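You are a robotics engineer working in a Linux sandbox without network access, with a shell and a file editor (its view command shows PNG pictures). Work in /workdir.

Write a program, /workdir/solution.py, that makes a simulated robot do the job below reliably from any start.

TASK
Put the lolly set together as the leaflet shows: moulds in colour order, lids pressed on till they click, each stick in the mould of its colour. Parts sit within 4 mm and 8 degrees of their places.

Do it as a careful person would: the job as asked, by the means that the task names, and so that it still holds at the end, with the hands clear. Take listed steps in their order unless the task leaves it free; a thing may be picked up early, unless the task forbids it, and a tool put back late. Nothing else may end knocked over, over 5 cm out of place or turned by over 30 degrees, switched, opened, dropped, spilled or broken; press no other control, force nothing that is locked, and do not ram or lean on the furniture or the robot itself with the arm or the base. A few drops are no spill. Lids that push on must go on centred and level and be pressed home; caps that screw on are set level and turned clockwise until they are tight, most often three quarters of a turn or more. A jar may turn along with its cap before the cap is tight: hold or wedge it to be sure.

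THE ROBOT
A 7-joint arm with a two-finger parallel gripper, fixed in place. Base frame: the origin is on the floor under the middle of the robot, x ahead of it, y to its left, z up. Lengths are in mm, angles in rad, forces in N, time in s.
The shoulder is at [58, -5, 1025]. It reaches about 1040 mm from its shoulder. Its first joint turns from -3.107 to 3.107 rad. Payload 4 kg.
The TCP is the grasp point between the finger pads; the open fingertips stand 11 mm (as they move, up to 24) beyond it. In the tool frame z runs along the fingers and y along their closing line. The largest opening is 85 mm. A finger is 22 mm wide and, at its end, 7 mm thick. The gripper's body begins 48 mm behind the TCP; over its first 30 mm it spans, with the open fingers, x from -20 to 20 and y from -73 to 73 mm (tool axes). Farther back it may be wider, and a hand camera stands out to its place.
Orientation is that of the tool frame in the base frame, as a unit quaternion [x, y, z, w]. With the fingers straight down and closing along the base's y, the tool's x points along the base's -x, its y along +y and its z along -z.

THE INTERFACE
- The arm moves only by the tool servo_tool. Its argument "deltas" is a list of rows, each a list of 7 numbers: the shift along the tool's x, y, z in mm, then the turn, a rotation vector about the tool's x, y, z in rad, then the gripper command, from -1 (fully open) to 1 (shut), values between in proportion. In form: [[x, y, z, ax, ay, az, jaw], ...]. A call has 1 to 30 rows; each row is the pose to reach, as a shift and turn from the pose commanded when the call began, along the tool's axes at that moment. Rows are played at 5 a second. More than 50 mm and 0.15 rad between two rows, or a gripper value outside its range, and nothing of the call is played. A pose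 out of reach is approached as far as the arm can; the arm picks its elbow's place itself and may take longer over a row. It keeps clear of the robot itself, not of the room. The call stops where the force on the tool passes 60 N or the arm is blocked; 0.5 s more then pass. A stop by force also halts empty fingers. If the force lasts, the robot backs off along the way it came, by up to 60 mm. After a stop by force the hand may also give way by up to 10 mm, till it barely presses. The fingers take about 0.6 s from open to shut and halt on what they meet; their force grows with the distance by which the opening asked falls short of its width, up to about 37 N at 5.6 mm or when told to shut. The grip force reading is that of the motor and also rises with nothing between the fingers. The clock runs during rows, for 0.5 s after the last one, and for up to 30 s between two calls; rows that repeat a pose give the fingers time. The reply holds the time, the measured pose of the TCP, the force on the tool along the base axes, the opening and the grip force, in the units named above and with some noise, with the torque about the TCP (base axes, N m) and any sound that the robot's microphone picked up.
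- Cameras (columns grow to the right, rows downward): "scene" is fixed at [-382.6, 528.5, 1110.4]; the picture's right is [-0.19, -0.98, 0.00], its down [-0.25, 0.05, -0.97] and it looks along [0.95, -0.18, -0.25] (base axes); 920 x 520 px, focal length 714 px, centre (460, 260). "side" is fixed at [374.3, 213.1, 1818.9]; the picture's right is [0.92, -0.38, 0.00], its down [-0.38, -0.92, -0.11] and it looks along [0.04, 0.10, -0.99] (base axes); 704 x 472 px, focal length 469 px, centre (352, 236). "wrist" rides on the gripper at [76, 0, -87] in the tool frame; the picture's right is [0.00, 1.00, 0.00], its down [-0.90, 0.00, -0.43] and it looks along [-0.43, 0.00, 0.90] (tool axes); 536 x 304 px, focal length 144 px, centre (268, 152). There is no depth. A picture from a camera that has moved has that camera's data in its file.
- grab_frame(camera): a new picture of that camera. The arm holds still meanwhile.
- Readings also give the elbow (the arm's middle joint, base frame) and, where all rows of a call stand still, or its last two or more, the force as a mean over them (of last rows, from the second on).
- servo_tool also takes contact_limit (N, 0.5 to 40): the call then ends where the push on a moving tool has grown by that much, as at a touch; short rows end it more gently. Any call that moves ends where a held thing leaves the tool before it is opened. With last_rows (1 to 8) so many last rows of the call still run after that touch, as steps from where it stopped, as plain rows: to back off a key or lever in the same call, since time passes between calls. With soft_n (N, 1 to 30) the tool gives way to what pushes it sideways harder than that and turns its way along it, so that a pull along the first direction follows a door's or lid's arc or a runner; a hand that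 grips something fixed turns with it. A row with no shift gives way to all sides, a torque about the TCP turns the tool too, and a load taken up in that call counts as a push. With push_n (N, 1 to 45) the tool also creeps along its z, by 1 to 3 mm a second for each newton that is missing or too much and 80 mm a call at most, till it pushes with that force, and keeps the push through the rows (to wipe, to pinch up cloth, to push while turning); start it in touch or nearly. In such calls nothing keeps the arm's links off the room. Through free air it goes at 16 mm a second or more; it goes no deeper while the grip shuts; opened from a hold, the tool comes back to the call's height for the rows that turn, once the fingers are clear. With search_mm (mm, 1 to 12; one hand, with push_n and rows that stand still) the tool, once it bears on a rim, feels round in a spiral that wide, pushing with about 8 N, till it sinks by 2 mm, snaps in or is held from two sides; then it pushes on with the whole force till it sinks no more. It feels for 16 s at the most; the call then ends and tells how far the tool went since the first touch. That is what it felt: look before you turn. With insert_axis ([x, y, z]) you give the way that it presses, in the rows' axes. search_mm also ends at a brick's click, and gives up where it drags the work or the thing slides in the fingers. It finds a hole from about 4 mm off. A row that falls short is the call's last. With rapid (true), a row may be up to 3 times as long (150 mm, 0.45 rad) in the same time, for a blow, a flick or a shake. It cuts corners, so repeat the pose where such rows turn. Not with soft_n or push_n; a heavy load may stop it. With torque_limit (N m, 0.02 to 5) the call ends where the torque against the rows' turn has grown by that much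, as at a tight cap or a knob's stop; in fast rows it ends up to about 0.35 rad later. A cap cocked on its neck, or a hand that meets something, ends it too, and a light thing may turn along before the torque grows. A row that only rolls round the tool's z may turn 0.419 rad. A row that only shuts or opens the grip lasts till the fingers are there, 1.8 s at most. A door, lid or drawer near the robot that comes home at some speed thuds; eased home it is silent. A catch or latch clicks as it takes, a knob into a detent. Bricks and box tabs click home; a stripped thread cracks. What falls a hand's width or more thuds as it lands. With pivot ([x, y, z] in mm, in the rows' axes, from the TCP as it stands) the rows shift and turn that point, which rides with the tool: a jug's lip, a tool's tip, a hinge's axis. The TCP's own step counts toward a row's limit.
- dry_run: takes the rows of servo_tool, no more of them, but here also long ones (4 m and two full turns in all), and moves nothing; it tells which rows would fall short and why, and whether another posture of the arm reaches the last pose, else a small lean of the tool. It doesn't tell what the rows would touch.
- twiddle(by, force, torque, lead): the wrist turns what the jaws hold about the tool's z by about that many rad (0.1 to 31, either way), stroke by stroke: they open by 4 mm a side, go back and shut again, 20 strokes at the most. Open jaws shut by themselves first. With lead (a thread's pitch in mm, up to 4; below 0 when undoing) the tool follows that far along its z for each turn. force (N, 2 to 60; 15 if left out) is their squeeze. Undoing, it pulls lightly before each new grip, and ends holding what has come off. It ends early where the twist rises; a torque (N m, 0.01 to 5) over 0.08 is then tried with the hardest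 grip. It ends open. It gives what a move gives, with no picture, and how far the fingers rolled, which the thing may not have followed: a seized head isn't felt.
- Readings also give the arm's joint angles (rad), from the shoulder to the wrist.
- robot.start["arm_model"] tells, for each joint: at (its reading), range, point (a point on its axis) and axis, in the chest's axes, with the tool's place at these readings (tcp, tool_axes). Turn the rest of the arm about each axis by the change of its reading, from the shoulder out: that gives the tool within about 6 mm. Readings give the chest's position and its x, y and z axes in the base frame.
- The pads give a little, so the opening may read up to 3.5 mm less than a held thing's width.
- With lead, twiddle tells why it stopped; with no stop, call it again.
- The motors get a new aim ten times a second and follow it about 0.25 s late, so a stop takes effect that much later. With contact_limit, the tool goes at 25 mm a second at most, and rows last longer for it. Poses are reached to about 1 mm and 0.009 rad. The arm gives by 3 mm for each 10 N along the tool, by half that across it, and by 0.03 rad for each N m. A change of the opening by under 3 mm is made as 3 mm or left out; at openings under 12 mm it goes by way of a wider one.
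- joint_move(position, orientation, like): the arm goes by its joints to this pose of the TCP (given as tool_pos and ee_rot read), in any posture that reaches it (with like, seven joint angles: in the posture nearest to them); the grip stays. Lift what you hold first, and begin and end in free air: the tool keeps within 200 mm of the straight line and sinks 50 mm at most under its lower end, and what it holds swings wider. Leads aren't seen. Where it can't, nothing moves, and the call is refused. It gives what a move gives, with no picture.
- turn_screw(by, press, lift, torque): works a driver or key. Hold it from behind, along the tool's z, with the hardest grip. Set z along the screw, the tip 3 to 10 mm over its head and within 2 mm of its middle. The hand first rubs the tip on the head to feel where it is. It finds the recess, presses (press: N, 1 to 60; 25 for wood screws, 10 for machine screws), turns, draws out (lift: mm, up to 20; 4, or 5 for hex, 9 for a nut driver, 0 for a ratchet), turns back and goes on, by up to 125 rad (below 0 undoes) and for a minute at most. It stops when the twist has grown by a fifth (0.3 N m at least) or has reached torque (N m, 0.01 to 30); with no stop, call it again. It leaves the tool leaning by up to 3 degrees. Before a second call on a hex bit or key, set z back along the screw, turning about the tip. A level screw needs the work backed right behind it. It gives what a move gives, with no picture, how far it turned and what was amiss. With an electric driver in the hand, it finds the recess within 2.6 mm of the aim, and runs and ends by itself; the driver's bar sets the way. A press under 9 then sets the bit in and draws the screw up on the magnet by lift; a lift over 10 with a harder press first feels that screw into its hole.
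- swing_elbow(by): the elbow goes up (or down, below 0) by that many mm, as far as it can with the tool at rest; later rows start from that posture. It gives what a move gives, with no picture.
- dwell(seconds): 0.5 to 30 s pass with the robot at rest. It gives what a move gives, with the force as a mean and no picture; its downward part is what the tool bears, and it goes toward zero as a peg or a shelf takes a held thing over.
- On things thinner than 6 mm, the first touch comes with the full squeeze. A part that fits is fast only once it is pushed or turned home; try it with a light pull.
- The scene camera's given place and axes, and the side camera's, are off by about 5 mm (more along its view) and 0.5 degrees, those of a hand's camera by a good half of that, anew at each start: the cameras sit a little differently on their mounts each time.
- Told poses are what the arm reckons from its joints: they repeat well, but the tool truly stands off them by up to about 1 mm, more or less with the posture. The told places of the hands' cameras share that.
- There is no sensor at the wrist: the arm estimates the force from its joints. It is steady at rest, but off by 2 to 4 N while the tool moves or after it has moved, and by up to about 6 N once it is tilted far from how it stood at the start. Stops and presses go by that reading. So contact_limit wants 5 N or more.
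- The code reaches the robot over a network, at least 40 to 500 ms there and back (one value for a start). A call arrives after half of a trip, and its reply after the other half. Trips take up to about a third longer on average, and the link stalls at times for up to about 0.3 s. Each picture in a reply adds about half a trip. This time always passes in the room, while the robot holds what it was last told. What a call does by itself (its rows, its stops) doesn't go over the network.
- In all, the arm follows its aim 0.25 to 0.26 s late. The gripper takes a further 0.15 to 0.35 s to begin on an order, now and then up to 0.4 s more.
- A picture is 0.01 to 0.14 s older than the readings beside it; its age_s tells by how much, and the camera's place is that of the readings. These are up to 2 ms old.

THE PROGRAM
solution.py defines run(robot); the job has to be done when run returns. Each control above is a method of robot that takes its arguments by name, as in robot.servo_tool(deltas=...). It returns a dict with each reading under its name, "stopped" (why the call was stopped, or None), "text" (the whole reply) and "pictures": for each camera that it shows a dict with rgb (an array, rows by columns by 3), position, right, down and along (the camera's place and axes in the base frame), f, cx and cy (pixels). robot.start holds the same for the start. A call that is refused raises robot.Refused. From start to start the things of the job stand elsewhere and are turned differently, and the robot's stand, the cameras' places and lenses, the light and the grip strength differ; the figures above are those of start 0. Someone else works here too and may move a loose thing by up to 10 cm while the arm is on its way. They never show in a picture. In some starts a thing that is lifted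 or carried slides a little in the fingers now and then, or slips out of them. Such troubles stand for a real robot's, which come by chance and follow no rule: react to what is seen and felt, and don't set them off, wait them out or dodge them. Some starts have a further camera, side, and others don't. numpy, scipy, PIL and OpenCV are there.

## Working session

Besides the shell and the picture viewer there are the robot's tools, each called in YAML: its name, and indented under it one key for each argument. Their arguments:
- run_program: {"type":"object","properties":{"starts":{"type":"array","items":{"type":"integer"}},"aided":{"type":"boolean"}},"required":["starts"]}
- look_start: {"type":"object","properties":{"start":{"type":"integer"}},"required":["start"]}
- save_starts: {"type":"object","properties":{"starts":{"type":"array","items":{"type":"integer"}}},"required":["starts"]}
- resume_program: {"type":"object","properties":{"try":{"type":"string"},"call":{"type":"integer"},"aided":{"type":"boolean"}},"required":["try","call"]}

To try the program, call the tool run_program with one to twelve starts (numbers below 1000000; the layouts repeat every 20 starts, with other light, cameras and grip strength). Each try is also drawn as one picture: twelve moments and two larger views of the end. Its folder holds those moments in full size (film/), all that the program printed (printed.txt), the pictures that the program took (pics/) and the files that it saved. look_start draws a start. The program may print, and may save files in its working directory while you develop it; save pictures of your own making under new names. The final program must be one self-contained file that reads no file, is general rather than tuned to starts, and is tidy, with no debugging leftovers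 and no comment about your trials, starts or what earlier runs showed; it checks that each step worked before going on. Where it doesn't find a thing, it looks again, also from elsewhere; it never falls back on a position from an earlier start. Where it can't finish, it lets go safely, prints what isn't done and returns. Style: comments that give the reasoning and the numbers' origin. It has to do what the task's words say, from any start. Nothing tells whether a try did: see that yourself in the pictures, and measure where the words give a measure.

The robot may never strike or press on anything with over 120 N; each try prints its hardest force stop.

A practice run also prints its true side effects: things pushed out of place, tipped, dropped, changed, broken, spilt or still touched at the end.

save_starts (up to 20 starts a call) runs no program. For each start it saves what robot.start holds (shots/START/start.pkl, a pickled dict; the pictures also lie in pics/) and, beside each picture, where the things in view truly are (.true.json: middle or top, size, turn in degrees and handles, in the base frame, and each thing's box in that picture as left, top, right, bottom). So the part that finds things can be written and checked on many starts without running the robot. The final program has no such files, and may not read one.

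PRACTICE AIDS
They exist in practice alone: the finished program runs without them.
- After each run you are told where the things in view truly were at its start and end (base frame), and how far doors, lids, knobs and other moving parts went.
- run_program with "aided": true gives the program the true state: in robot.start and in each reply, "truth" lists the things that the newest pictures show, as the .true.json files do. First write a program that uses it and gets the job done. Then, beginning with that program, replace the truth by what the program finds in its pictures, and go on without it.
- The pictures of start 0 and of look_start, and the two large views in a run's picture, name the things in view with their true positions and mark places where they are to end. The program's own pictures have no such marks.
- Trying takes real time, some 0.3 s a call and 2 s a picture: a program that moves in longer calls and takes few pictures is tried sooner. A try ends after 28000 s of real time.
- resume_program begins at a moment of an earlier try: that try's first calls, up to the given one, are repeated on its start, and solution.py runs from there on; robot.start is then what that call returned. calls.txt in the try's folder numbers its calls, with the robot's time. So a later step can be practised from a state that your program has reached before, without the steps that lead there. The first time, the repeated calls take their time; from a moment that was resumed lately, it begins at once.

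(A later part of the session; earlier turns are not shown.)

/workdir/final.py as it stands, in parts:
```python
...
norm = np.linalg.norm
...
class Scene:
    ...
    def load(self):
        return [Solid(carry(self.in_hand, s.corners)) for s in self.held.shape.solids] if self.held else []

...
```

run_program:
  starts: [310013,310104,310208,310319,310400,310506,310614,310710,310817,310902]

```text
start 310013: the program ran to its end; ended at 694 s after 408 calls; force stops 0; side effects: none; picture: runs/031_start310013/film.png
truly, at the start (base frame, mm): lolly rack middle [429.0, 499.0, 773.0], turned 50.0 degrees; red lolly mould middle [243.0, 497.0, 793.0], turned 124.0 degrees; red lolly stick middle [679.0, 294.0, 800.0], turned -45.0 degrees; orange lolly mould middle [134.0, 668.0, 793.0], turned 26.0 degrees; orange lolly stick middle [779.0, 194.0, 800.0], turned -45.0 degrees; yellow lolly mould middle [369.0, 610.0, 793.0], turned -38.0 degrees; yellow lolly stick middle [646.0, 327.0, 800.0], turned -45.0 degrees; green lolly mould middle [279.0, 750.0, 793.0], turned -112.0 degrees; green lolly stick middle [747.0, 226.0, 800.0], turned -45.0 degrees; blue lolly mould middle [318.0, 660.0, 793.0], turned -53.0 degrees; blue lolly stick middle [712.0, 261.0, 800.0], turned -45.0 degrees; drip lid middle [516.0, 234.0, 755.0], turned 155.0 degrees; drip lid middle [633.0, 203.0, 755.0], turned -55.0 degrees; drip lid middle [822.0, 175.0, 751.0], turned -47.0 degrees; drip lid middle [554.0, 168.0, 755.0], turned -104.0 degrees; drip lid middle [664.0, 38.0, 752.0], turned -61.0 degrees
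truly, at the end (base frame, mm): lolly rack middle [429.0, 499.0, 773.0], turned 50.0 degrees; red lolly mould middle [362.0, 419.0, 796.0], turned 50.0 degrees; red lolly stick middle [362.0, 419.0, 839.0], turned 50.0 degrees; orange lolly mould middle [396.0, 459.0, 796.0], turned 50.0 degrees; orange lolly stick middle [396.0, 459.0, 839.0], turned 50.0 degrees; yellow lolly mould middle [429.0, 500.0, 796.0], turned -130.0 degrees; yellow lolly stick middle [430.0, 500.0, 839.0], turned 50.0 degrees; green lolly mould middle [462.0, 538.0, 796.0], turned -130.0 degrees; green lolly stick middle [463.0, 539.0, 839.0], turned 51.0 degrees; blue lolly mould middle [495.0, 579.0, 796.0], turned -130.0 degrees; blue lolly stick middle [494.0, 579.0, 839.0], turned 50.0 degrees; drip lid middle [362.0, 419.0, 839.0], turned -130.0 degrees; drip lid middle [429.0, 500.0, 839.0], turned 50.0 degrees; drip lid middle [495.0, 579.0, 839.0], turned 50.0 degrees; drip lid middle [396.0, 459.0, 839.0], turned -130.0 degrees; drip lid middle [463.0, 539.0, 839.0], turned -130.0 degrees
The lolly set is put together.

start 310104: the program ran to its end; ended at 668 s after 395 calls; force stops 0; side effects: none; picture: runs/031_start310104/film.png
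truly, at the start (base frame, mm): lolly rack middle [562.0, 245.0, 773.0], turned 44.0 degrees; red lolly mould middle [238.0, 368.0, 793.0], turned 174.0 degrees; red lolly stick middle [742.0, 78.0, 800.0], turned -42.0 degrees; orange lolly mould middle [177.0, 426.0, 793.0], turned 44.0 degrees; orange lolly stick middle [847.0, -16.0, 800.0], turned -42.0 degrees; yellow lolly mould middle [335.0, 286.0, 793.0], turned 51.0 degrees; yellow lolly stick middle [707.0, 109.0, 800.0], turned -42.0 degrees; green lolly mould middle [443.0, 442.0, 793.0], turned -35.0 degrees; green lolly stick middle [814.0, 14.0, 800.0], turned -42.0 degrees; blue lolly mould middle [305.0, 512.0, 793.0], turned -23.0 degrees; blue lolly stick middle [777.0, 47.0, 800.0], turned -42.0 degrees; drip lid middle [645.0, 72.0, 755.0], turned 49.0 degrees; drip lid middle [719.0, 36.0, 755.0], turned -130.0 degrees; drip lid middle [708.0, -98.0, 755.0], turned -115.0 degrees; drip lid middle [685.0, -150.0, 751.0], turned -128.0 degrees; drip lid middle [866.0, 30.0, 755.0], turned 47.0 degrees
truly, at the end (base frame, mm): lolly rack middle [562.0, 245.0, 773.0], turned 44.0 degrees; red lolly mould middle [488.0, 173.0, 796.0], turned -136.0 degrees; red lolly stick middle [489.0, 172.0, 839.0], turned -136.0 degrees; orange lolly mould middle [524.0, 209.0, 796.0], turned 44.0 degrees; orange lolly stick middle [525.0, 208.0, 839.0], turned 44.0 degrees; yellow lolly mould middle [562.0, 245.0, 796.0], turned 45.0 degrees; yellow lolly stick middle [562.0, 245.0, 839.0], turned -136.0 degrees; green lolly mould middle [600.0, 282.0, 796.0], turned 44.0 degrees; green lolly stick middle [600.0, 282.0, 839.0], turned -135.0 degrees; blue lolly mould middle [636.0, 317.0, 796.0],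 turned 44.0 degrees; blue lolly stick middle [636.0, 317.0, 839.0], turned -136.0 degrees; drip lid middle [562.0, 245.0, 839.0], turned -136.0 degrees; drip lid middle [600.0, 282.0, 839.0], turned -135.0 degrees; drip lid middle [488.0, 173.0, 839.0], turned -136.0 degrees; drip lid middle [524.0, 209.0, 839.0], turned -136.0 degrees; drip lid middle [636.0, 317.0, 839.0], turned 44.0 degrees
The lolly set is put together.

start 310208: the program ran to its end; ended at 593 s after 378 calls; force stops 0; side effects: none; picture: runs/031_start310208/film.png
truly, at the start (base frame, mm): lolly rack middle [524.0, 285.0, 773.0], turned -67.0 degrees; red lolly mould middle [344.0, 530.0, 793.0], turned 24.0 degrees; red lolly stick middle [714.0, 117.0, 800.0], turned -45.0 degrees; orange lolly mould middle [163.0, 496.0, 793.0], turned -164.0 degrees; orange lolly stick middle [814.0, 17.0, 800.0], turned -45.0 degrees; yellow lolly mould middle [388.0, 426.0, 793.0], turned 30.0 degrees; yellow lolly stick middle [681.0, 150.0, 800.0], turned -45.0 degrees; green lolly mould middle [229.0, 392.0, 793.0], turned -59.0 degrees; green lolly stick middle [782.0, 49.0, 800.0], turned -45.0 degrees; blue lolly mould middle [437.0, 482.0, 793.0], turned -20.0 degrees; blue lolly stick middle [748.0, 84.0, 800.0], turned -45.0 degrees; drip lid middle [566.0, 63.0, 755.0], turned -152.0 degrees; drip lid middle [651.0, -79.0, 755.0], turned 8.0 degrees; drip lid middle [669.0, 54.0, 755.0], turned -50.0 degrees; drip lid middle [838.0, 61.0, 755.0], turned 50.0 degrees; drip lid middle [741.0, 3.0, 755.0], turned -111.0 degrees
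truly, at the end (base frame, mm): lolly rack middle [524.0, 285.0, 773.0], turned -67.0 degrees; red lolly mould middle [484.0, 380.0, 796.0], turned 113.0 degrees; red lolly stick middle [484.0, 380.0, 839.0], turned -68.0 degrees; orange lolly mould middle [503.0, 332.0, 796.0], turned -68.0 degrees; orange lolly stick middle [504.0, 332.0, 839.0], turned -68.0 degrees; yellow lolly mould middle [524.0, 284.0, 796.0], turned 113.0 degrees; yellow lolly stick middle [523.0, 285.0, 839.0], turned -68.0 degrees; green lolly mould middle [543.0, 238.0, 796.0], turned -67.0 degrees; green lolly stick middle [544.0, 238.0, 839.0], turned -68.0 degrees; blue lolly mould middle [565.0, 189.0, 796.0], turned -67.0 degrees; blue lolly stick middle [565.0, 189.0, 839.0], turned -67.0 degrees; drip lid middle [503.0, 332.0, 839.0], turned -68.0 degrees; drip lid middle [484.0, 380.0, 839.0], turned 113.0 degrees; drip lid middle [543.0, 238.0, 839.0], turned 112.0 degrees; drip lid middle [565.0, 189.0, 839.0], turned 113.0 degrees; drip lid middle [524.0, 284.0, 839.0], turned -67.0 degrees
The lolly set is put together.

start 310319: the program ran to its end; ended at 996 s after 523 calls; force stops 0; side effects: none; picture: runs/031_start310319/film.png
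truly, at the start (base frame, mm): lolly rack middle [546.0, 308.0, 773.0], turned 30.0 degrees; red lolly mould middle [350.0, 610.0, 793.0], turned 4.0 degrees; red lolly stick middle [714.0, 188.0, 800.0], turned -45.0 degrees; orange lolly mould middle [436.0, 573.0, 793.0], turned 152.0 degrees; orange lolly stick middle [814.0, 88.0, 800.0], turned -45.0 degrees; yellow lolly mould middle [386.0, 349.0, 751.0], turned -5.0 degrees; yellow lolly stick middle [681.0, 221.0, 800.0], turned -45.0 degrees; green lolly mould middle [172.0, 544.0, 793.0], turned -71.0 degrees; green lolly stick middle [782.0, 120.0, 800.0], turned -45.0 degrees; blue lolly mould middle [257.0, 411.0, 793.0], turned -58.0 degrees; blue lolly stick middle [748.0, 155.0, 800.0], turned -45.0 degrees; drip lid middle [577.0, 164.0, 754.0], turned 96.0 degrees; drip lid middle [663.0, -20.0, 755.0], turned 83.0 degrees; drip lid middle [678.0, 132.0, 755.0], turned 0.0 degrees; drip lid middle [718.0, 70.0, 755.0], turned 43.0 degrees; drip lid middle [858.0, 124.0, 755.0], turned -146.0 degrees
truly, at the end (base frame, mm): lolly rack middle [546.0, 308.0, 773.0], turned 30.0 degrees; red lolly mould middle [456.0, 255.0, 796.0], turned 30.0 degrees; red lolly stick middle [457.0, 256.0, 839.0], turned 30.0 degrees; orange lolly mould middle [500.0, 281.0, 796.0], turned -150.0 degrees; orange lolly stick middle [501.0, 280.0, 839.0], turned 30.0 degrees; yellow lolly mould middle [545.0, 307.0, 796.0], turned -150.0 degrees; yellow lolly stick middle [545.0, 307.0, 839.0], turned 30.0 degrees; green lolly mould middle [591.0, 335.0, 796.0], turned -150.0 degrees; green lolly stick middle [591.0, 336.0, 840.0], turned 30.0 degrees; blue lolly mould middle [636.0, 361.0, 796.0], turned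 -150.0 degrees; blue lolly stick middle [635.0, 361.0, 839.0], turned 30.0 degrees; drip lid middle [501.0, 281.0, 839.0], turned -150.0 degrees; drip lid middle [456.0, 255.0, 839.0], turned 30.0 degrees; drip lid middle [545.0, 307.0, 839.0], turned 30.0 degrees; drip lid middle [591.0, 335.0, 840.0], turned 30.0 degrees; drip lid middle [636.0, 361.0, 839.0], turned 30.0 degrees
Looking again: the arm stopped on its way: stopped in row 15: the held thing left the tool; the commanded pose is now the measured one.
The yellow mould has slipped out of the fingers.
Looking again: the arm stopped on its way: stopped in row 23: the held thing left the tool; the commanded pose is now the measured one.
The lid has slipped out of the fingers.
The lolly set is put together.

start 310400: the program ran to its end; ended at 640 s after 383 calls; force stops 0; side effects: none; picture: runs/031_start310400/film.png
truly, at the start (base frame, mm): lolly rack middle [482.0, 474.0, 773.0], turned -117.0 degrees; red lolly mould middle [380.0, 620.0, 793.0], turned -51.0 degrees; red lolly stick middle [714.0, 259.0, 800.0], turned -45.0 degrees; orange lolly mould middle [300.0, 680.0, 793.0], turned -98.0 degrees; orange lolly stick middle [814.0, 159.0, 800.0], turned -45.0 degrees; yellow lolly mould middle [355.0, 533.0, 793.0], turned -45.0 degrees; yellow lolly stick middle [681.0, 292.0, 800.0], turned -45.0 degrees; green lolly mould middle [214.0, 559.0, 793.0], turned -80.0 degrees; green lolly stick middle [782.0, 191.0, 800.0], turned -45.0 degrees; blue lolly mould middle [272.0, 523.0, 793.0], turned -90.0 degrees; blue lolly stick middle [748.0, 225.0, 800.0], turned -45.0 degrees; drip lid middle [721.0, 346.0, 755.0], turned -4.0 degrees; drip lid middle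 [613.0, 112.0, 755.0], turned -113.0 degrees; drip lid middle [665.0, 199.0, 755.0], turned 168.0 degrees; drip lid middle [704.0, 114.0, 755.0], turned -45.0 degrees; drip lid middle [763.0, 71.0, 755.0], turned -128.0 degrees
truly, at the end (base frame, mm): lolly rack middle [482.0, 474.0, 773.0], turned -117.0 degrees; red lolly mould middle [529.0, 565.0, 796.0], turned -117.0 degrees; red lolly stick middle [528.0, 565.0, 839.0], turned 64.0 degrees; orange lolly mould middle [505.0, 519.0, 796.0], turned -117.0 degrees; orange lolly stick middle [504.0, 520.0, 839.0], turned -116.0 degrees; yellow lolly mould middle [481.0, 473.0, 796.0], turned -117.0 degrees; yellow lolly stick middle [480.0, 473.0, 839.0], turned -117.0 degrees; green lolly mould middle [458.0, 426.0, 796.0], turned -117.0 degrees; green lolly stick middle [458.0, 427.0, 839.0], turned -117.0 degrees; blue lolly mould middle [436.0, 381.0, 796.0], turned -117.0 degrees; blue lolly stick middle [436.0, 381.0, 839.0], turned -117.0 degrees; drip lid middle [436.0, 381.0, 839.0], turned 63.0 degrees; drip lid middle [481.0, 473.0, 839.0], turned -117.0 degrees; drip lid middle [529.0, 565.0, 839.0], turned -117.0 degrees; drip lid middle [505.0, 519.0, 839.0], turned 63.0 degrees; drip lid middle [458.0, 426.0, 839.0], turned 63.0 degrees
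The lolly set is put together.

start 310506: the program ran to its end; ended at 646 s after 377 calls; force stops 0; side effects: none; picture: runs/031_start310506/film.png
truly, at the start (base frame, mm): lolly rack middle [517.0, 348.0, 773.0], turned 78.0 degrees; red lolly mould middle [253.0, 421.0, 793.0], turned 41.0 degrees; red lolly stick middle [714.0, 188.0, 800.0], turned -45.0 degrees; orange lolly mould middle [374.0, 555.0, 793.0], turned -95.0 degrees; orange lolly stick middle [814.0, 88.0, 800.0], turned -45.0 degrees; yellow lolly mould middle [457.0, 455.0, 756.0], turned -19.0 degrees; yellow lolly stick middle [681.0, 221.0, 800.0], turned -45.0 degrees; green lolly mould middle [130.0, 580.0, 785.0], turned 104.0 degrees; green lolly stick middle [782.0, 120.0, 800.0], turned -45.0 degrees; blue lolly mould middle [188.0, 486.0, 793.0], turned 147.0 degrees; blue lolly stick middle [748.0, 155.0, 800.0], turned -45.0 degrees; drip lid middle [693.0, 285.0, 753.0], turned 130.0 degrees; drip lid middle [637.0, 109.0, 755.0], turned -45.0 degrees; drip lid middle [663.0, 44.0, 755.0], turned -70.0 degrees; drip lid middle [581.0, 63.0, 755.0], turned 9.0 degrees; drip lid middle [701.0, -45.0, 755.0], turned 71.0 degrees
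truly, at the end (base frame, mm): lolly rack middle [517.0, 348.0, 773.0], turned 78.0 degrees; red lolly mould middle [497.0, 246.0, 796.0], turned 78.0 degrees; red lolly stick middle [497.0, 246.0, 839.0], turned -101.0 degrees; orange lolly mould middle [508.0, 298.0, 796.0], turned -102.0 degrees; orange lolly stick middle [508.0, 298.0, 839.0], turned -102.0 degrees; yellow lolly mould middle [518.0, 347.0, 796.0], turned -102.0 degrees; yellow lolly stick middle [518.0, 349.0, 839.0], turned -103.0 degrees; green lolly mould middle [528.0, 398.0, 796.0], turned 78.0 degrees; green lolly stick middle [528.0, 399.0, 839.0], turned -102.0 degrees; blue lolly mould middle [538.0, 449.0, 796.0], turned 78.0 degrees; blue lolly stick middle [537.0, 451.0, 839.0], turned -103.0 degrees; drip lid middle [538.0, 450.0, 839.0], turned 78.0 degrees; drip lid middle [528.0, 399.0, 839.0], turned 78.0 degrees; drip lid middle [508.0, 298.0, 839.0], turned 78.0 degrees; drip lid middle [497.0, 246.0, 839.0], turned 79.0 degrees; drip lid middle [518.0, 348.0, 839.0], turned 78.0 degrees
The lolly set is put together.

start 310614: the program ran to its end; ended at 626 s after 390 calls; force stops 0; side effects: none; picture: runs/031_start310614/film.png
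truly, at the start (base frame, mm): lolly rack middle [509.0, 258.0, 773.0], turned -101.0 degrees; red lolly mould middle [180.0, 559.0, 785.0], turned -103.0 degrees; red lolly stick middle [714.0, 117.0, 800.0], turned -45.0 degrees; orange lolly mould middle [447.0, 495.0, 793.0], turned 109.0 degrees; orange lolly stick middle [814.0, 17.0, 800.0], turned -45.0 degrees; yellow lolly mould middle [311.0, 322.0, 793.0], turned -49.0 degrees; yellow lolly stick middle [681.0, 150.0, 800.0], turned -45.0 degrees; green lolly mould middle [311.0, 566.0, 793.0], turned 45.0 degrees; green lolly stick middle [782.0, 49.0, 800.0], turned -45.0 degrees; blue lolly mould middle [390.0, 458.0, 793.0], turned -42.0 degrees; blue lolly stick middle [748.0, 84.0, 800.0], turned -45.0 degrees; drip lid middle [532.0, 34.0, 751.0], turned -179.0 degrees; drip lid middle [603.0, -22.0, 755.0], turned 82.0 degrees; drip lid middle [721.0, -49.0, 755.0], turned -37.0 degrees; drip lid middle [776.0, -77.0, 753.0], turned -50.0 degrees; drip lid middle [798.0, 107.0, 755.0], turned -130.0 degrees
truly, at the end (base frame, mm): lolly rack middle [509.0, 258.0, 773.0], turned -101.0 degrees; red lolly mould middle [529.0, 359.0, 796.0], turned -101.0 degrees; red lolly stick middle [529.0, 359.0, 839.0], turned -102.0 degrees; orange lolly mould middle [519.0, 308.0, 796.0], turned 79.0 degrees; orange lolly stick middle [518.0, 309.0, 839.0], turned -102.0 degrees; yellow lolly mould middle [509.0, 258.0, 796.0], turned -101.0 degrees; yellow lolly stick middle [509.0, 258.0, 839.0], turned -101.0 degrees; green lolly mould middle [499.0, 206.0, 796.0], turned 79.0 degrees; green lolly stick middle [499.0, 206.0, 839.0], turned -102.0 degrees; blue lolly mould middle [489.0, 156.0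, 796.0], turned -102.0 degrees; blue lolly stick middle [489.0, 156.0, 839.0], turned -102.0 degrees; drip lid middle [509.0, 258.0, 839.0], turned -101.0 degrees; drip lid middle [519.0, 308.0, 839.0], turned 78.0 degrees; drip lid middle [529.0, 359.0, 839.0], turned 78.0 degrees; drip lid middle [499.0, 206.0, 839.0], turned -101.0 degrees; drip lid middle [489.0, 156.0, 839.0], turned -102.0 degrees
The lolly set is put together.

start 310710: the program ran to its end; ended at 997 s after 499 calls; force stops 0; side effects: none; picture: runs/031_start310710/film.png
truly, at the start (base frame, mm): lolly rack middle [470.0, 305.0, 773.0], turned -150.0 degrees; red lolly mould middle [217.0, 614.0, 793.0], turned -43.0 degrees; red lolly stick middle [644.0, 188.0, 800.0], turned -45.0 degrees; orange lolly mould middle [173.0, 431.0, 793.0], turned -43.0 degrees; orange lolly stick middle [743.0, 88.0, 800.0], turned -45.0 degrees; yellow lolly mould middle [414.0, 461.0, 751.0], turned 130.0 degrees; yellow lolly stick middle [610.0, 221.0, 800.0], turned -45.0 degrees; green lolly mould middle [301.0, 576.0, 793.0], turned -44.0 degrees; green lolly stick middle [711.0, 120.0, 800.0], turned -45.0 degrees; blue lolly mould middle [118.0, 545.0, 793.0], turned 164.0 degrees; blue lolly stick middle [677.0, 155.0, 800.0], turned -45.0 degrees; drip lid middle [518.0, 129.0, 755.0], turned -7.0 degrees; drip lid middle [615.0, 129.0, 755.0], turned -144.0 degrees; drip lid middle [570.0, 11.0, 755.0], turned -22.0 degrees; drip lid middle [616.0, -45.0, 755.0], turned -103.0 degrees; drip lid middle [773.0, 114.0, 755.0], turned -135.0 degrees
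truly, at the end (base frame, mm): lolly rack middle [470.0, 305.0, 773.0], turned -150.0 degrees; red lolly mould middle [560.0, 357.0, 796.0], turned -150.0 degrees; red lolly stick middle [560.0, 357.0, 839.0], turned 30.0 degrees; orange lolly mould middle [514.0, 330.0, 796.0], turned -150.0 degrees; orange lolly stick middle [514.0, 331.0, 839.0], turned 30.0 degrees; yellow lolly mould middle [471.0, 305.0, 796.0], turned 30.0 degrees; yellow lolly stick middle [471.0, 304.0, 839.0], turned 30.0 degrees; green lolly mould middle [425.0, 279.0, 796.0], turned -150.0 degrees; green lolly stick middle [425.0, 279.0, 839.0], turned 30.0 degrees; blue lolly mould middle [379.0, 252.0, 796.0], turned 30.0 degrees; blue lolly stick middle [379.0, 252.0, 839.0], turned 30.0 degrees; drip lid middle [560.0, 357.0, 839.0], turned 30.0 degrees; drip lid middle [425.0, 279.0, 839.0], turned -150.0 degrees; drip lid middle [515.0, 330.0, 839.0], turned 30.0 degrees; drip lid middle [471.0, 305.0, 839.0], turned -150.0 degrees; drip lid middle [379.0, 252.0, 839.0], turned -150.0 degrees
Looking again: the arm stopped on its way: stopped in row 15: the held thing left the tool; the commanded pose is now the measured one.
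The yellow mould has slipped out of the fingers.
Looking again: the yellow mould is not where it was.
The lolly set is put together.

start 310817: the program ran to its end; ended at 655 s after 383 calls; force stops 0; side effects: none; picture: runs/031_start310817/film.png
truly, at the start (base frame, mm): lolly rack middle [448.0, 274.0, 773.0], turned -148.0 degrees; red lolly mould middle [312.0, 448.0, 793.0], turned 31.0 degrees; red lolly stick middle [643.0, 126.0, 800.0], turned -46.0 degrees; orange lolly mould middle [358.0, 485.0, 793.0], turned 60.0 degrees; orange lolly stick middle [741.0, 25.0, 800.0], turned -46.0 degrees; yellow lolly mould middle [277.0, 239.0, 751.0], turned 115.0 degrees; yellow lolly stick middle [611.0, 160.0, 800.0], turned -46.0 degrees; green lolly mould middle [192.0, 391.0, 793.0], turned -90.0 degrees; green lolly stick middle [710.0, 58.0, 800.0], turned -46.0 degrees; blue lolly mould middle [92.0, 464.0, 793.0], turned 4.0 degrees; blue lolly stick middle [676.0, 93.0, 800.0], turned -46.0 degrees; drip lid middle [456.0, 32.0, 754.0], turned -90.0 degrees; drip lid middle [634.0, -71.0, 755.0], turned 35.0 degrees; drip lid middle [540.0, -57.0, 754.0], turned 10.0 degrees; drip lid middle [661.0, 36.0, 755.0], turned 34.0 degrees; drip lid middle [589.0, -112.0, 753.0], turned 21.0 degrees
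truly, at the end (base frame, mm): lolly rack middle [448.0, 274.0, 773.0], turned -148.0 degrees; red lolly mould middle [536.0, 329.0, 796.0], turned 32.0 degrees; red lolly stick middle [537.0, 329.0, 839.0], turned 33.0 degrees; orange lolly mould middle [491.0, 301.0, 796.0], turned 32.0 degrees; orange lolly stick middle [491.0, 301.0, 839.0], turned 33.0 degrees; yellow lolly mould middle [446.0, 274.0, 796.0], turned -148.0 degrees; yellow lolly stick middle [447.0, 274.0, 839.0], turned 32.0 degrees; green lolly mould middle [403.0, 245.0, 796.0], turned -148.0 degrees; green lolly stick middle [404.0, 245.0, 839.0], turned 32.0 degrees; blue lolly mould middle [359.0, 218.0, 796.0], turned 32.0 degrees; blue lolly stick middle [359.0, 219.0, 839.0], turned 33.0 degrees; drip lid middle [359.0, 218.0, 839.0], turned 32.0 degrees; drip lid middle [536.0, 329.0, 839.0], turned 32.0 degrees; drip lid middle [491.0, 301.0, 839.0], turned 32.0 degrees; drip lid middle [403.0, 245.0, 839.0], turned 32.0 degrees; drip lid middle [447.0, 274.0, 839.0], turned 32.0 degrees
The lolly set is put together.

start 310902: the program ran to its end; ended at 593 s after 356 calls; force stops 0; side effects: none; picture: runs/031_start310902/film.png
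truly, at the start (base frame, mm): lolly rack middle [452.0, 347.0, 773.0], turned -171.0 degrees; red lolly mould middle [213.0, 658.0, 793.0], turned -87.0 degrees; red lolly stick middle [645.0, 193.0, 800.0], turned -47.0 degrees; orange lolly mould middle [94.0, 559.0, 793.0], turned -122.0 degrees; orange lolly stick middle [740.0, 90.0, 800.0], turned -47.0 degrees; yellow lolly mould middle [354.0, 515.0, 793.0], turned 164.0 degrees; yellow lolly stick middle [613.0, 228.0, 800.0], turned -47.0 degrees; green lolly mould middle [296.0, 585.0, 793.0], turned 88.0 degrees; green lolly stick middle [710.0, 123.0, 800.0], turned -47.0 degrees; blue lolly mould middle [180.0, 463.0, 793.0], turned 66.0 degrees; blue lolly stick middle [677.0, 159.0, 800.0], turned -47.0 degrees; drip lid middle [536.0, 175.0, 755.0], turned -41.0 degrees; drip lid middle [614.0, 147.0, 755.0], turned -68.0 degrees; drip lid middle [635.0, 71.0, 755.0], turned -21.0 degrees; drip lid middle [544.0, 18.0, 755.0], turned -73.0 degrees; drip lid middle [620.0, -38.0, 755.0], turned -153.0 degrees
truly, at the end (base frame, mm): lolly rack middle [452.0, 347.0, 773.0], turned -171.0 degrees; red lolly mould middle [555.0, 362.0, 796.0], turned -171.0 degrees; red lolly stick middle [555.0, 362.0, 839.0], turned 9.0 degrees; orange lolly mould middle [503.0, 355.0, 796.0], turned -172.0 degrees; orange lolly stick middle [503.0, 354.0, 839.0], turned 9.0 degrees; yellow lolly mould middle [452.0, 346.0, 796.0], turned -172.0 degrees; yellow lolly stick middle [452.0, 346.0, 839.0], turned 9.0 degrees; green lolly mould middle [400.0, 339.0, 796.0], turned 9.0 degrees; green lolly stick middle [400.0, 339.0, 839.0], turned 8.0 degrees; blue lolly mould middle [348.0, 331.0, 796.0], turned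 8.0 degrees; blue lolly stick middle [349.0, 331.0, 839.0], turned 9.0 degrees; drip lid middle [400.0, 339.0, 839.0], turned 9.0 degrees; drip lid middle [348.0, 331.0, 839.0], turned 9.0 degrees; drip lid middle [555.0, 362.0, 839.0], turned 9.0 degrees; drip lid middle [452.0, 346.0, 839.0], turned 8.0 degrees; drip lid middle [503.0, 355.0, 839.0], turned -171.0 degrees
The lolly set is put together.
```

```bash
cd /workdir; ls runs/031_start310319 runs/031_start310319/film; head -c 600 runs/031_start310319/calls.txt; for r in runs/031_*; do echo $r $(grep -c snap $r/calls.txt); done; grep -n "snap" runs/031_start310319/calls.txt | cut -c1-250; tail -3 runs/031_start310319/calls.txt | cut -c1-250; cat summ.py | head -20
```

```text
runs/031_start310319:
calls.txt
film
film.png
pics
printed.txt
solution.py

runs/031_start310319/film:
00_0s.png
01_25s.png
02_98s.png
03_130s.png
04_166s.png
05_229s.png
06_324s.png
07_406s.png
08_507s.png
09_629s.png
10_862s.png
11_996s.png
1 1.4 s servo_tool
2 6.5 s servo_tool
3 6.8 s grab_frame
4 9.0 s servo_tool
5 9.3 s grab_frame
6 11.7 s servo_tool
7 11.9 s grab_frame
8 15.5 s servo_tool
9 15.9 s grab_frame
10 18.9 s servo_tool
11 19.2 s grab_frame
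12 22.2 s servo_tool
13 22.5 s grab_frame
14 25.4 s servo_tool
15 25.7 s grab_frame
16 28.5 s servo_tool
17 28.8 s grab_frame
18 31.6 s servo_tool
19 31.9 s grab_frame
20 34.6 s servo_tool
21 35.0 s grab_frame
22 37.7 s servo_tool
23 38.0 s grab_frame
24 40.7 s servo_tool
25 41.0 s grab_frame
26 47.5 s servo_tool
27 49.6 s swing_elbow
28 50.0 s grab_frame
29 53.8 s servo_tool
30 5runs/031_start310013 0
runs/031_start310104 0
runs/031_start310208 0
runs/031_start310319 0
runs/031_start310400 0
runs/031_start310506 0
runs/031_start310614 0
runs/031_start310710 0
runs/031_start310817 0
runs/031_start310902 0
521 991.8 s servo_tool
522 992.9 s servo_tool
523 996.3 s servo_tool
import pickle,json,glob,numpy as np
for s in range(20):
    d=pickle.load(open(f'shots/{s}/start.pkl','rb'))
    print('== start',s,d['tool_pos'],d['ee_rot'],d['chest position'],[(k,v['rgb'].shape[:2],v['f'],np.round(v['position']).tolist()) for k,v in d['pictures'].items()])
    th={}
    for f in glob.glob(f'shots/{s}/pics/*.true.json'):
        for t in json.load(open(f))['things']:
            th[(t['name'],tuple(t['centre']))]=t
    out=[]
    for k in sorted(th):
        t=th[k]; out.append(f"{t['name'].replace('lolly ','')}{[int(c) for c in t['centre']]}@{int(t['yaw'])}"+(f"t{t['tilt']}" if t['tilt']>1 else ''))
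    print('  ',' '.join(out).replace(', ',','))
    print('  ',set((t['name'].split()[-1],tuple(t['size'])) for t in th.values()))
```

View /workdir/runs/031_start310319/film.png

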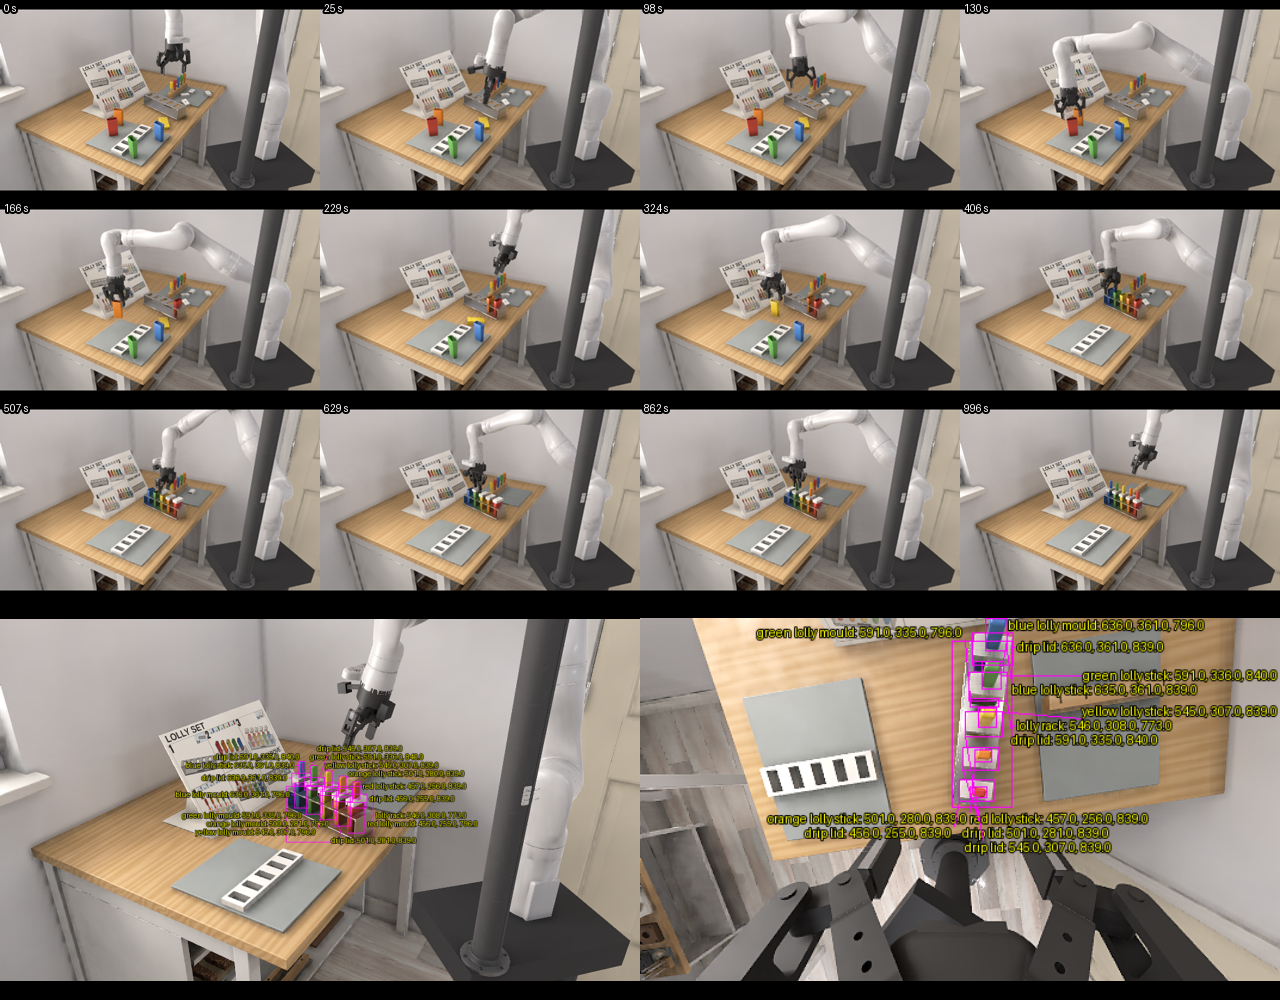

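```bash
cd /workdir; cat > t_840.py <<'E'
import pickle,glob,collections,numpy as np,sys
for f in sorted(glob.glob('runs/02[3-9]_*/log.pkl')+glob.glob('runs/030_*/log.pkl')):
    try: L=pickle.load(open(f,'rb'))
    except Exception as e: continue
    snaps=[(i,np.array(l[2]['tool_pos'])) for i,l in enumerate(L) if 'heard: snap' in l[2].get('text','') or ('snap' in l[2].get('text','') and i)]
    H=collections.defaultdict(list)
    for i,l in enumerate(L):
        for t in l[2].get('truth') or []:
            if 'lid' in t['name'] and 837<t['centre'][2]<846 and t['tilt']<6:
                s=[k for k,p in snaps if np.linalg.norm(p[:2]-t['centre'][:2])<20]
                if s and i>s[0]: H[s[0]].append((t['centre'][2],t['tilt']))
    odd={k:collections.Counter(v) for k,v in H.items() if any(z!=839 for z,_ in v)}
    print(f[5:-8],len(snaps),odd or '',flush=True)
E
timeout 550 python t_840.py | cut -c1-260
```

```text
026_start1433 5 {171: Counter({(839.0, 0): 309, (842.0, 0): 1}), 335: Counter({(839.0, 0): 145, (840.0, 0): 1})}
026_start6545 5 {165: Counter({(839.0, 0): 188, (839.0, 2): 1, (842.0, 0): 1, (843.0, 0): 1}), 208: Counter({(839.0, 0): 147, (840.0, 0): 1}), 230: Counter({(839.0, 0): 125, (840.0, 0): 1})}
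026_start678907 5 {218: Counter({(839.0, 0): 194, (840.0, 0): 1}), 239: Counter({(839.0, 0): 173, (840.0, 0): 1}), 303: Counter({(839.0, 0): 109, (840.0, 1): 1})}
026_start8747 5 {197: Counter({(839.0, 0): 189, (839.0, 1): 2, (840.0, 1): 1}), 277: Counter({(839.0, 0): 111, (841.0, 0): 1})}
027_start1029 5 {167: Counter({(839.0, 0): 267, (840.0, 1): 1}), 187: Counter({(839.0, 0): 246, (840.0, 1): 1, (840.0, 3): 1}), 267: Counter({(839.0, 0): 167, (840.0, 1): 1})}
027_start120 5 {244: Counter({(839.0, 1): 260, (839.0, 2): 97, (840.0, 3): 1}), 317: Counter({(839.0, 0): 284, (841.0, 2): 1}), 349: Counter({(839.0, 0): 250, (842.0, 0): 1, (843.0, 1): 1, (839.0, 1): 1}), 384: Counter({(839.0, 0): 217, (841.0, 0): 1})}
027_start1231 5 {166: Counter({(839.0, 0): 293, (840.0, 0): 1}), 189: Counter({(839.0, 0): 235, (840.0, 1): 1, (842.0, 1): 1, (839.0, 1): 1}), 250: Counter({(839.0, 0): 101, (840.0, 0): 1}), 272: Counter({(839.0, 0): 187, (840.0, 1): 1})}
027_start322 1 
027_start6545 5 {397: Counter({(839.0, 0): 239, (841.0, 2): 1})}
027_start928 5 {169: Counter({(839.0, 1): 634, (841.0, 2): 1}), 330: Counter({(839.0, 0): 473, (842.0, 0): 1}), 389: Counter({(839.0, 0): 414, (840.0, 0): 1})}
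028_start1029 5 {213: Counter({(839.0, 0): 228, (843.0, 1): 1, (839.0, 1): 1}), 272: Counter({(839.0, 1): 101, (839.0, 0): 67, (842.0, 1): 1, (844.0, 2): 1, (840.0, 2): 1}), 323: Counter({(839.0, 0): 152, (840.0, 1): 1})}
028_start120 5 {265: Counter({(839.0, 1): 339, (839.0, 0): 240, (841.0, 2): 1, (839.0, 2): 1}), 285: Counter({(839.0, 0): 361, (839.0, 1): 199, (840.0, 2): 1}), 527: Counter({(839.0, 2): 292, (839.0, 1): 46, (840.0, 2): 1, (839.0, 3): 1}), 769: Counter({(839.0
028_start1231 4 {291: Counter({(840.0, 0): 454, (841.0, 1): 1}), 309: Counter({(839.0, 0): 436, (840.0, 0): 1}), 375: Counter({(839.0, 0): 370, (840.0, 0): 1})}
028_start322 5 {400: Counter({(839.0, 0): 111, (840.0, 1): 1})}
028_start6545 2 {298: Counter({(839.0, 1): 1141, (839.0, 0): 36, (844.0, 1): 1}), 483: Counter({(839.0, 0): 952, (840.0, 1): 1})}
028_start928 4 {356: Counter({(839.0, 0): 396, (840.0, 1): 1}), 406: Counter({(839.0, 0): 346, (840.0, 0): 1}), 568: Counter({(839.0, 0): 184, (842.0, 1): 1})}
029_start1130 5 {317: Counter({(839.0, 0): 321, (841.0, 0): 1})}
029_start221 4 {301: Counter({(839.0, 0): 333, (840.0, 0): 1}), 322: Counter({(839.0, 0): 312, (841.0, 0): 1}), 345: Counter({(839.0, 0): 289, (840.0, 0): 1})}
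029_start423 5 {236: Counter({(839.0, 0): 340, (840.0, 0): 1}), 259: Counter({(839.0, 1): 317, (840.0, 2): 1}), 307: Counter({(839.0, 0): 269, (840.0, 1): 1}), 327: Counter({(839.0, 0): 249, (840.0, 1): 1})}
029_start6545 5 {402: Counter({(839.0, 0): 419, (840.0, 0): 1}), 498: Counter({(839.0, 1): 163, (839.0, 0): 160, (840.0, 2): 1}), 564: Counter({(839.0, 0): 257, (840.0, 0): 1}), 587: Counter({(839.0, 0): 234, (840.0, 1): 1})}
029_start726 4 {246: Counter({(839.0, 1): 406, (839.0, 0): 96, (840.0, 1): 1}), 637: Counter({(839.0, 0): 111, (840.0, 1): 1})}
029_start827 5 
030_start120 5 {217: Counter({(839.0, 0): 422, (841.0, 1): 1, (839.0, 1): 1}), 237: Counter({(839.0, 0): 403, (840.0, 1): 1}), 332: Counter({(839.0, 0): 308, (841.0, 0): 1})}
030_start1231 4 {223: Counter({(839.0, 0): 420, (841.0, 0): 1}), 246: Counter({(839.0, 0): 397, (840.0, 1): 1}), 369: Counter({(840.0, 0): 275}), 390: Counter({(839.0, 0): 253, (840.0, 0): 1})}
030_start1332 5 {159: Counter({(839.0, 0): 1180, (841.0, 0): 1}), 187: Counter({(839.0, 0): 846, (839.0, 2): 305, (840.0, 3): 1, (839.0, 1): 1}), 253: Counter({(839.0, 2): 813, (839.0, 3): 273, (840.0, 4): 1}), 343: Counter({(839.0, 0): 690, (839.0, 1): 306, (
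030_start1433 5 {210: Counter({(839.0, 0): 674, (841.0, 0): 1}), 306: Counter({(839.0, 0): 578, (840.0, 0): 1})}
030_start1736 4 {338: Counter({(839.0, 0): 590, (840.0, 0): 1}), 691: Counter({(839.0, 0): 318, (840.0, 0): 1})}
030_start322 5 {306: Counter({(839.0, 0): 255, (840.0, 0): 1}), 326: Counter({(839.0, 0): 235, (840.0, 0): 1}), 397: Counter({(839.0, 0): 164, (840.0, 0): 1})}
030_start524 5 {201: Counter({(839.0, 0): 360, (840.0, 0): 1, (839.0, 1): 1}), 223: Counter({(839.0, 0): 339, (840.0, 1): 1}), 291: Counter({(839.0, 0): 271, (840.0, 1): 1})}
030_start928 5 {155: Counter({(839.0, 0): 371, (840.0, 0): 1}), 279: Counter({(839.0, 0): 247, (840.0, 1): 1}), 412: Counter({(839.0, 0): 114, (840.0, 0): 1})}
```

```bash
cd /workdir; awk '$1>=280 && $1<=296' runs/028_start1231/log.txt | grep -vE "hand|gone|side" | cut -c1-150; echo; awk '$1>=358 && $1<=374' runs/030_start1231/log.txt | grep -vE "hand|gone|side"| cut -c1-150; python - <<'E'
import pickle,numpy as np
for r,a,b in (('028_start1231',286,297),('030_start1231',364,375)):
    L=pickle.load(open(f'runs/{r}/log.pkl','rb'))
    for i in range(a,b):
        n,k,rep=L[i]; p=np.array(rep.get('tool_pos',[0,0,0]))
        tr=[(t['name'][:9],t['centre'],t['tilt']) for t in rep.get('truth') or [] if np.linalg.norm(np.array(t['centre'][:2])-p[:2])<22 and 'rack' not in t['name']]
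        print(r[:3],i,n[:5],p,rep.get('force'),rep.get('gripper_width'),[l for l in rep['text'].splitlines() if 'heard' in l],tr)
E
```

```text
280 insert lid (0.7, 0) -0.4 [-2.   1.2  2. ] 0.0
281 press 14 [-1.9  0.8  1.8] -1.1 
283 press 24 [-1.2 -0.9  1. ] -1.2 
287 confirm lid 1 sup 0.91 seen 93 x [-0.04 -0.39  0.49 -0.   -0.02 -0.  ]
291   reply stopped in row 8: the force on the tool changed by as much as was asked; the commanded pose now lies on the row's line, as far along as th
291 press 25 [-0.1  1.   2.6] -0.0 heard: snap

358 insert lid (0, 0) -0.6 [-0.7 -0.1  1.5] 16.0
359 press 14 [-1.   0.3  0.3] -0.9 
361 press 24 [-1.7 -0.4  1.1] -0.8 
365 confirm lid 1 sup 0.75 seen 89 x [ 0.81  0.43 -0.07 -0.   -0.02 -0.  ]
369   reply stopped in row 7: the force on the tool changed by as much as was asked; the commanded pose now lies on the row's line, as far along as th
369 press 25 [-1.  -0.3  2.4] 0.1 heard: snap
028 286 servo [492.  317.  900.1] [-2.2, 0.9, -0.9] 71.2 [] [('red lolly', [492.0, 317.0, 796.0], 0), ('drip lid', [492.0, 317.0, 840.0], 0)]
028 287 grab_ [0 0 0] None None [] []
028 288 servo [491.9 317.  899.9] [-2.3, 0.9, -1.0] 0.0 [] [('red lolly', [492.0, 317.0, 796.0], 0), ('drip lid', [492.0, 317.0, 840.0], 0)]
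028 289 servo [492.1 316.4 882.2] [-2.4, 1.0, 0.0] 0.0 [] [('red lolly', [492.0, 317.0, 796.0], 0), ('drip lid', [492.0, 317.0, 840.0], 0)]
028 290 servo [492.  316.9 871.4] [-1.3, 1.0, 0.9] 0.0 [] [('red lolly', [492.0, 317.0, 796.0], 0), ('drip lid', [492.0, 317.0, 840.0], 0)]
028 291 servo [493.  317.5 871.4] [-0.1, 1.0, 2.6] 0.0 ['heard: snap'] [('red lolly', [492.0, 317.0, 796.0], 0), ('drip lid', [493.0, 317.0, 840.0], 0)]
028 292 servo [491.7 316.6 871.6] [-0.9, 1.3, 1.0] 0.0 [] [('red lolly', [492.0, 317.0, 796.0], 1), ('drip lid', [492.0, 317.0, 841.0], 1)]
028 293 servo [492.3 317.1 895.6] [-2.0, 0.0, -0.8] 0.0 [] [('red lolly', [492.0, 317.0, 796.0], 0), ('drip lid', [493.0, 317.0, 840.0], 0)]
028 294 servo [363.  313.7 885. ] [-1.9, 0.9, 1.4] 0.0 [] []
028 295 grab_ [0 0 0] None None [] []
028 296 servo [363.4 314.6 884.8] [-1.2, 1.2, 1.6] 71.2 [] []
030 364 servo [384.7 317.5 903.3] [-0.2, -0.4, 0.7] 71.2 [] [('yellow lo', [389.0, 318.0, 796.0], 0), ('drip lid', [389.0, 317.0, 840.0], 0)]
030 365 grab_ [0 0 0] None None [] []
030 366 servo [384.6 317.3 903. ] [-0.2, -0.4, 0.8] 0.0 [] [('yellow lo', [389.0, 318.0, 796.0], 0), ('drip lid', [389.0, 317.0, 840.0], 0)]
030 367 servo [389.1 317.1 883.3] [-1.6, 2.0, 0.1] 0.0 [] [('yellow lo', [389.0, 318.0, 796.0], 0), ('drip lid', [389.0, 317.0, 840.0], 0)]
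030 368 servo [389.3 317.7 871.3] [-0.1, -0.2, 2.4] 0.0 [] [('yellow lo', [389.0, 318.0, 796.0], 0), ('drip lid', [389.0, 317.0, 840.0], 0)]
030 369 servo [389.7 318.2 871.3] [-1.0, -0.3, 2.4] 0.0 ['heard: snap'] [('yellow lo', [389.0, 318.0, 796.0], 0), ('drip lid', [389.0, 318.0, 840.0], 0)]
030 370 servo [388.6 318.4 871.4] [0.5, -0.2, 1.8] 0.0 [] [('yellow lo', [389.0, 318.0, 796.0], 0), ('drip lid', [389.0, 318.0, 840.0], 0)]
030 371 servo [389.2 317.6 896.2] [-0.7, 0.8, 0.2] 0.0 [] [('yellow lo', [389.0, 318.0, 796.0], 0), ('drip lid', [389.0, 318.0, 840.0], 0)]
030 372 servo [338.1 240.4 889.8] [-1.2, 1.6, 0.3] 0.0 [] []
030 373 grab_ [0 0 0] None None [] []
030 374 servo [338.1 240.5 889.8] [-1.3, 1.5, 0.3] 47.6 [] []
```

```bash
cd /workdir; cat > t_841.py <<'E'
import pickle,glob,collections,numpy as np,sys,re
for f in sorted(glob.glob('runs/02[3-9]_*/log.txt')+glob.glob('runs/030_*/log.txt')):
    seq=[];cur=[]
    for l in open(f):
        m=re.match(r'(\d+) press (\d+) \[(.*?)\] (\S+) ?(.*)',l)
        if m:
            cur.append('%s:%s'%(m[2],m[4]))
            if 'snap' in m[5]: seq.append(m[1]+'['+' '.join(cur)+']'); cur=[]
    print(f[5:-8],' '.join(seq))
E
python t_841.py | cut -c1-250; grep -n "def feel" -A28 src/d_arm.py; grep -n "def listen" -A14 src/d_arm.py
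```

```text
026_start1433 171[14:-1.0] 191[14:-0.1] 213[14:-1.7 24:-0.4] 245[14:-1.1 24:-1.0 25:0.4 40:1.7] 335[14:-0.9 24:0.5]
026_start6545 142[14:-1.2 24:0.2] 165[14:-1.1 24:0.4] 187[14:-0.1] 208[14:-0.1] 230[14:-1.6 24:-0.6]
026_start678907 218[14:-0.1] 239[14:-0.3] 262[14:-1.1 24:0.4] 282[14:1.3] 303[14:1.0]
026_start8747 167[14:-0.0] 197[14:-1.3 24:-0.4] 228[14:-1.1 24:-0.9 25:1.1] 256[14:-0.7 24:-0.8 25:1.1] 277[14:-1.4 24:-0.7]
027_start1029 167[14:1.0] 187[14:-0.2] 245[14:-2.7 24:-2.9 25:1.1] 267[14:-1.9 24:-0.2] 297[14:-1.6 24:-1.8 25:0.9]
027_start120 244[14:-0.1] 264[14:0.2] 317[14:-1.2] 349[14:-2.1 24:-1.9 25:1.0] 384[14:-0.5]
027_start1231 166[14:-0.2] 189[14:-1.3 24:-0.1] 250[14:0.1] 272[14:-1.6 24:-0.4] 295[14:0.2]
027_start322 138[14:-0.9 24:0.3]
027_start6545 339[14:-1.5 24:0.2] 397[14:-0.9 24:0.1] 485[14:0.5] 556[14:-0.5 24:0.3] 586[14:-1.5 24:-1.3 25:1.1]
027_start928 169[14:-1.3] 309[14:-2.7 24:-2.5 25:0.7] 330[14:-1.4] 389[14:-0.1 24:0.9] 693[14:-1.8 24:-1.8 25:1.2]
028_start1029 164[14:0.2] 213[14:-1.2 24:-1.5 25:1.1] 272[14:-1.6] 296[14:0.0 24:1.6] 323[14:0.0 24:1.3]
028_start120 265[14:-1.1] 285[14:-0.1] 317[14:-1.4 24:-1.2 25:1.4] 527[14:-0.9 24:0.2] 769[14:-0.8]
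028_start1231 291[14:-1.1 24:-1.2 25:-0.0] 309[14:-0.4] 375[14:-1.5 24:-0.5] 444[14:0.1]
028_start322 136[14:-1.1 24:0.3] 263[14:-0.4] 285[14:-0.8 24:-0.1] 317[14:-1.8 24:-1.7 25:1.4] 400[14:1.1]
028_start6545 298[14:-1.5 24:-0.1] 483[14:-0.1]
028_start928 356[14:1.1] 386[14:-1.3 24:-1.3 25:1.2] 406[14:-0.2 24:1.0] 568[14:-2.0]
029_start1130 253[14:0.1] 317[14:-1.0] 340[14:0.1 24:1.6] 408[14:-1.2 24:-0.2] 446[14:-0.3]
029_start221 301[14:-0.2] 322[14:-0.6] 345[14:-1.5 24:-0.4] 367[14:-1.9 24:-0.4]
029_start423 236[14:-0.3] 259[14:0.1] 307[14:0.3 24:1.8] 327[14:0.7] 393[14:0.8]
029_start6545 402[14:-1.0 24:0.1] 476[14:-1.2 24:0.4] 498[14:-0.2] 564[14:0.3] 587[14:-2.0 24:-0.6]
029_start726 246[14:-1.1 24:-0.2] 268[14:-0.8 24:0.6] 334[14:0.1] 637[14:0.0]
029_start827 207[14:-0.1 24:1.4] 238[14:-0.2 24:0.1 25:0.5] 305[14:-1.1 24:1.3] 428[14:0.4] 547[14:0.2]
030_start120 217[14:-0.3] 237[14:-0.4] 313[14:-0.8 24:-0.7 25:1.4] 332[14:-0.4] 404[14:-1.7 24:-0.4]
030_start1231 223[14:-0.3] 246[14:-0.1 24:1.2] 369[14:-0.9 24:-0.8 25:0.1] 390[14:0.7]
030_start1332 159[14:0.8] 187[14:-0.4] 253[14:-1.9 24:-0.9] 343[14:-0.6] 477[14:-1.6 24:-0.5]
030_start1433 210[14:-0.2] 283[14:0.0] 306[14:-1.7 24:-0.5] 531[14:-1.7 24:-1.7 25:-3.8] 636[14:-1.5 24:-1.3 25:1.2]
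030_start1736 338[14:-0.2] 358[14:1.3] 423[14:-1.5 24:-1.6 25:0.6] 691[14:0.6]
030_start322 175[14:0.1 24:1.0] 277[14:0.5] 306[14:-1.1 24:0.1] 326[14:0.3] 397[14:-1.4 24:-0.4]
030_start524 201[14:-0.3] 223[14:0.2 24:1.1] 291[14:-0.3] 313[14:-1.9 24:-0.2] 415[14:-0.5 24:1.0]
030_start928 155[14:-0.7] 185[14:-2.0 24:-2.0 25:1.3] 255[14:-1.9 24:-0.9] 279[14:-2.3 24:-1.4] 412[14:-2.5 24:-1.5]
158:    def feel(self, target, step=4.0, limit=6.0):
159-        """Toward the target until something pushes back; tells whether it did."""
160-        why = self.play(between(self.aim, target, step), contact_limit=limit)
161-        if why and "force" not in why:
162-            raise Trouble(f"the arm stopped: {why}")
163-        return bool(why)
164-
165-    def set_jaw(self, width):
166-        self.jaw = jaw_command(width)
167-        self.play([self.aim])
168-
169-    def across(self, start, end, bulge=0.0, step=35.0):
170-        """Poses from start to end, both included, bent aside by the bulge. The hand turns
171-        the way round that the last joint allows."""
172-        kin = self.kin
173-        (head0, lean0), (head1, lean1) = heading_and_lean(start), heading_and_lean(end)
174-        roll0, roll1 = kin.posture(start)[3], kin.posture(end)[3]
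175-        joint = self.reply["joint angles"][6]
176-        if abs(joint) > 2.5:  # near its ends only the joint itself tells which end it is
177-            roll0 = joint + wrap(roll0 - joint)
178-        rough = roll1 - roll0 + wrap(kin.bearing(end[:3, 3]) - kin.bearing(start[:3, 3]))
179-        swing = rough + wrap(head1 - head0 - rough)
180-        length = norm((end - start)[:2, 3]) + 2 * norm(bulge)
181-        count = int(max(length / step, np.hypot(swing, norm(lean1 - lean0)) / 0.13)) + 1
182-        return [hand_pose(start[:3, 3] * (1 - s) + end[:3, 3] * s + bulge * min(1, 4 * s, 4 - 4 * s),
183-                          head0 + swing * s, lean0 * (1 - s) + lean1 * s) for s in np.arange(count + 1) / count]
184-
185-    def path(self, stations, heights):
186-        """Rows through the stations at those heights, going straight up and down at the ends."""
116:    def listen(self, reply):
117-        self.heard += "".join(line for line in reply.get("text", "").splitlines() if line.startswith("heard"))
118-
119-    def play(self, poses, **options):
120-        """Run through the poses; returns why the arm stopped early, or None."""
121-        poses = list(poses)
122-        while poses:
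123-            back, rows = inverse(self.aim), []
124-            for target in poses[:30]:
125-                step = back @ target
126-                if rows and norm(rotvec(step)) > 2.8:  # a rotation vector flips at pi
127-                    break
128-                rows.append([*step[:3, 3], *rotvec(step), self.jaw])
129-            self.take(self.robot.servo_tool(deltas=np.array(rows).tolist(), **options))
130-            line, poses = [self.aim] + poses[:len(rows)], poses[len(rows):]
```

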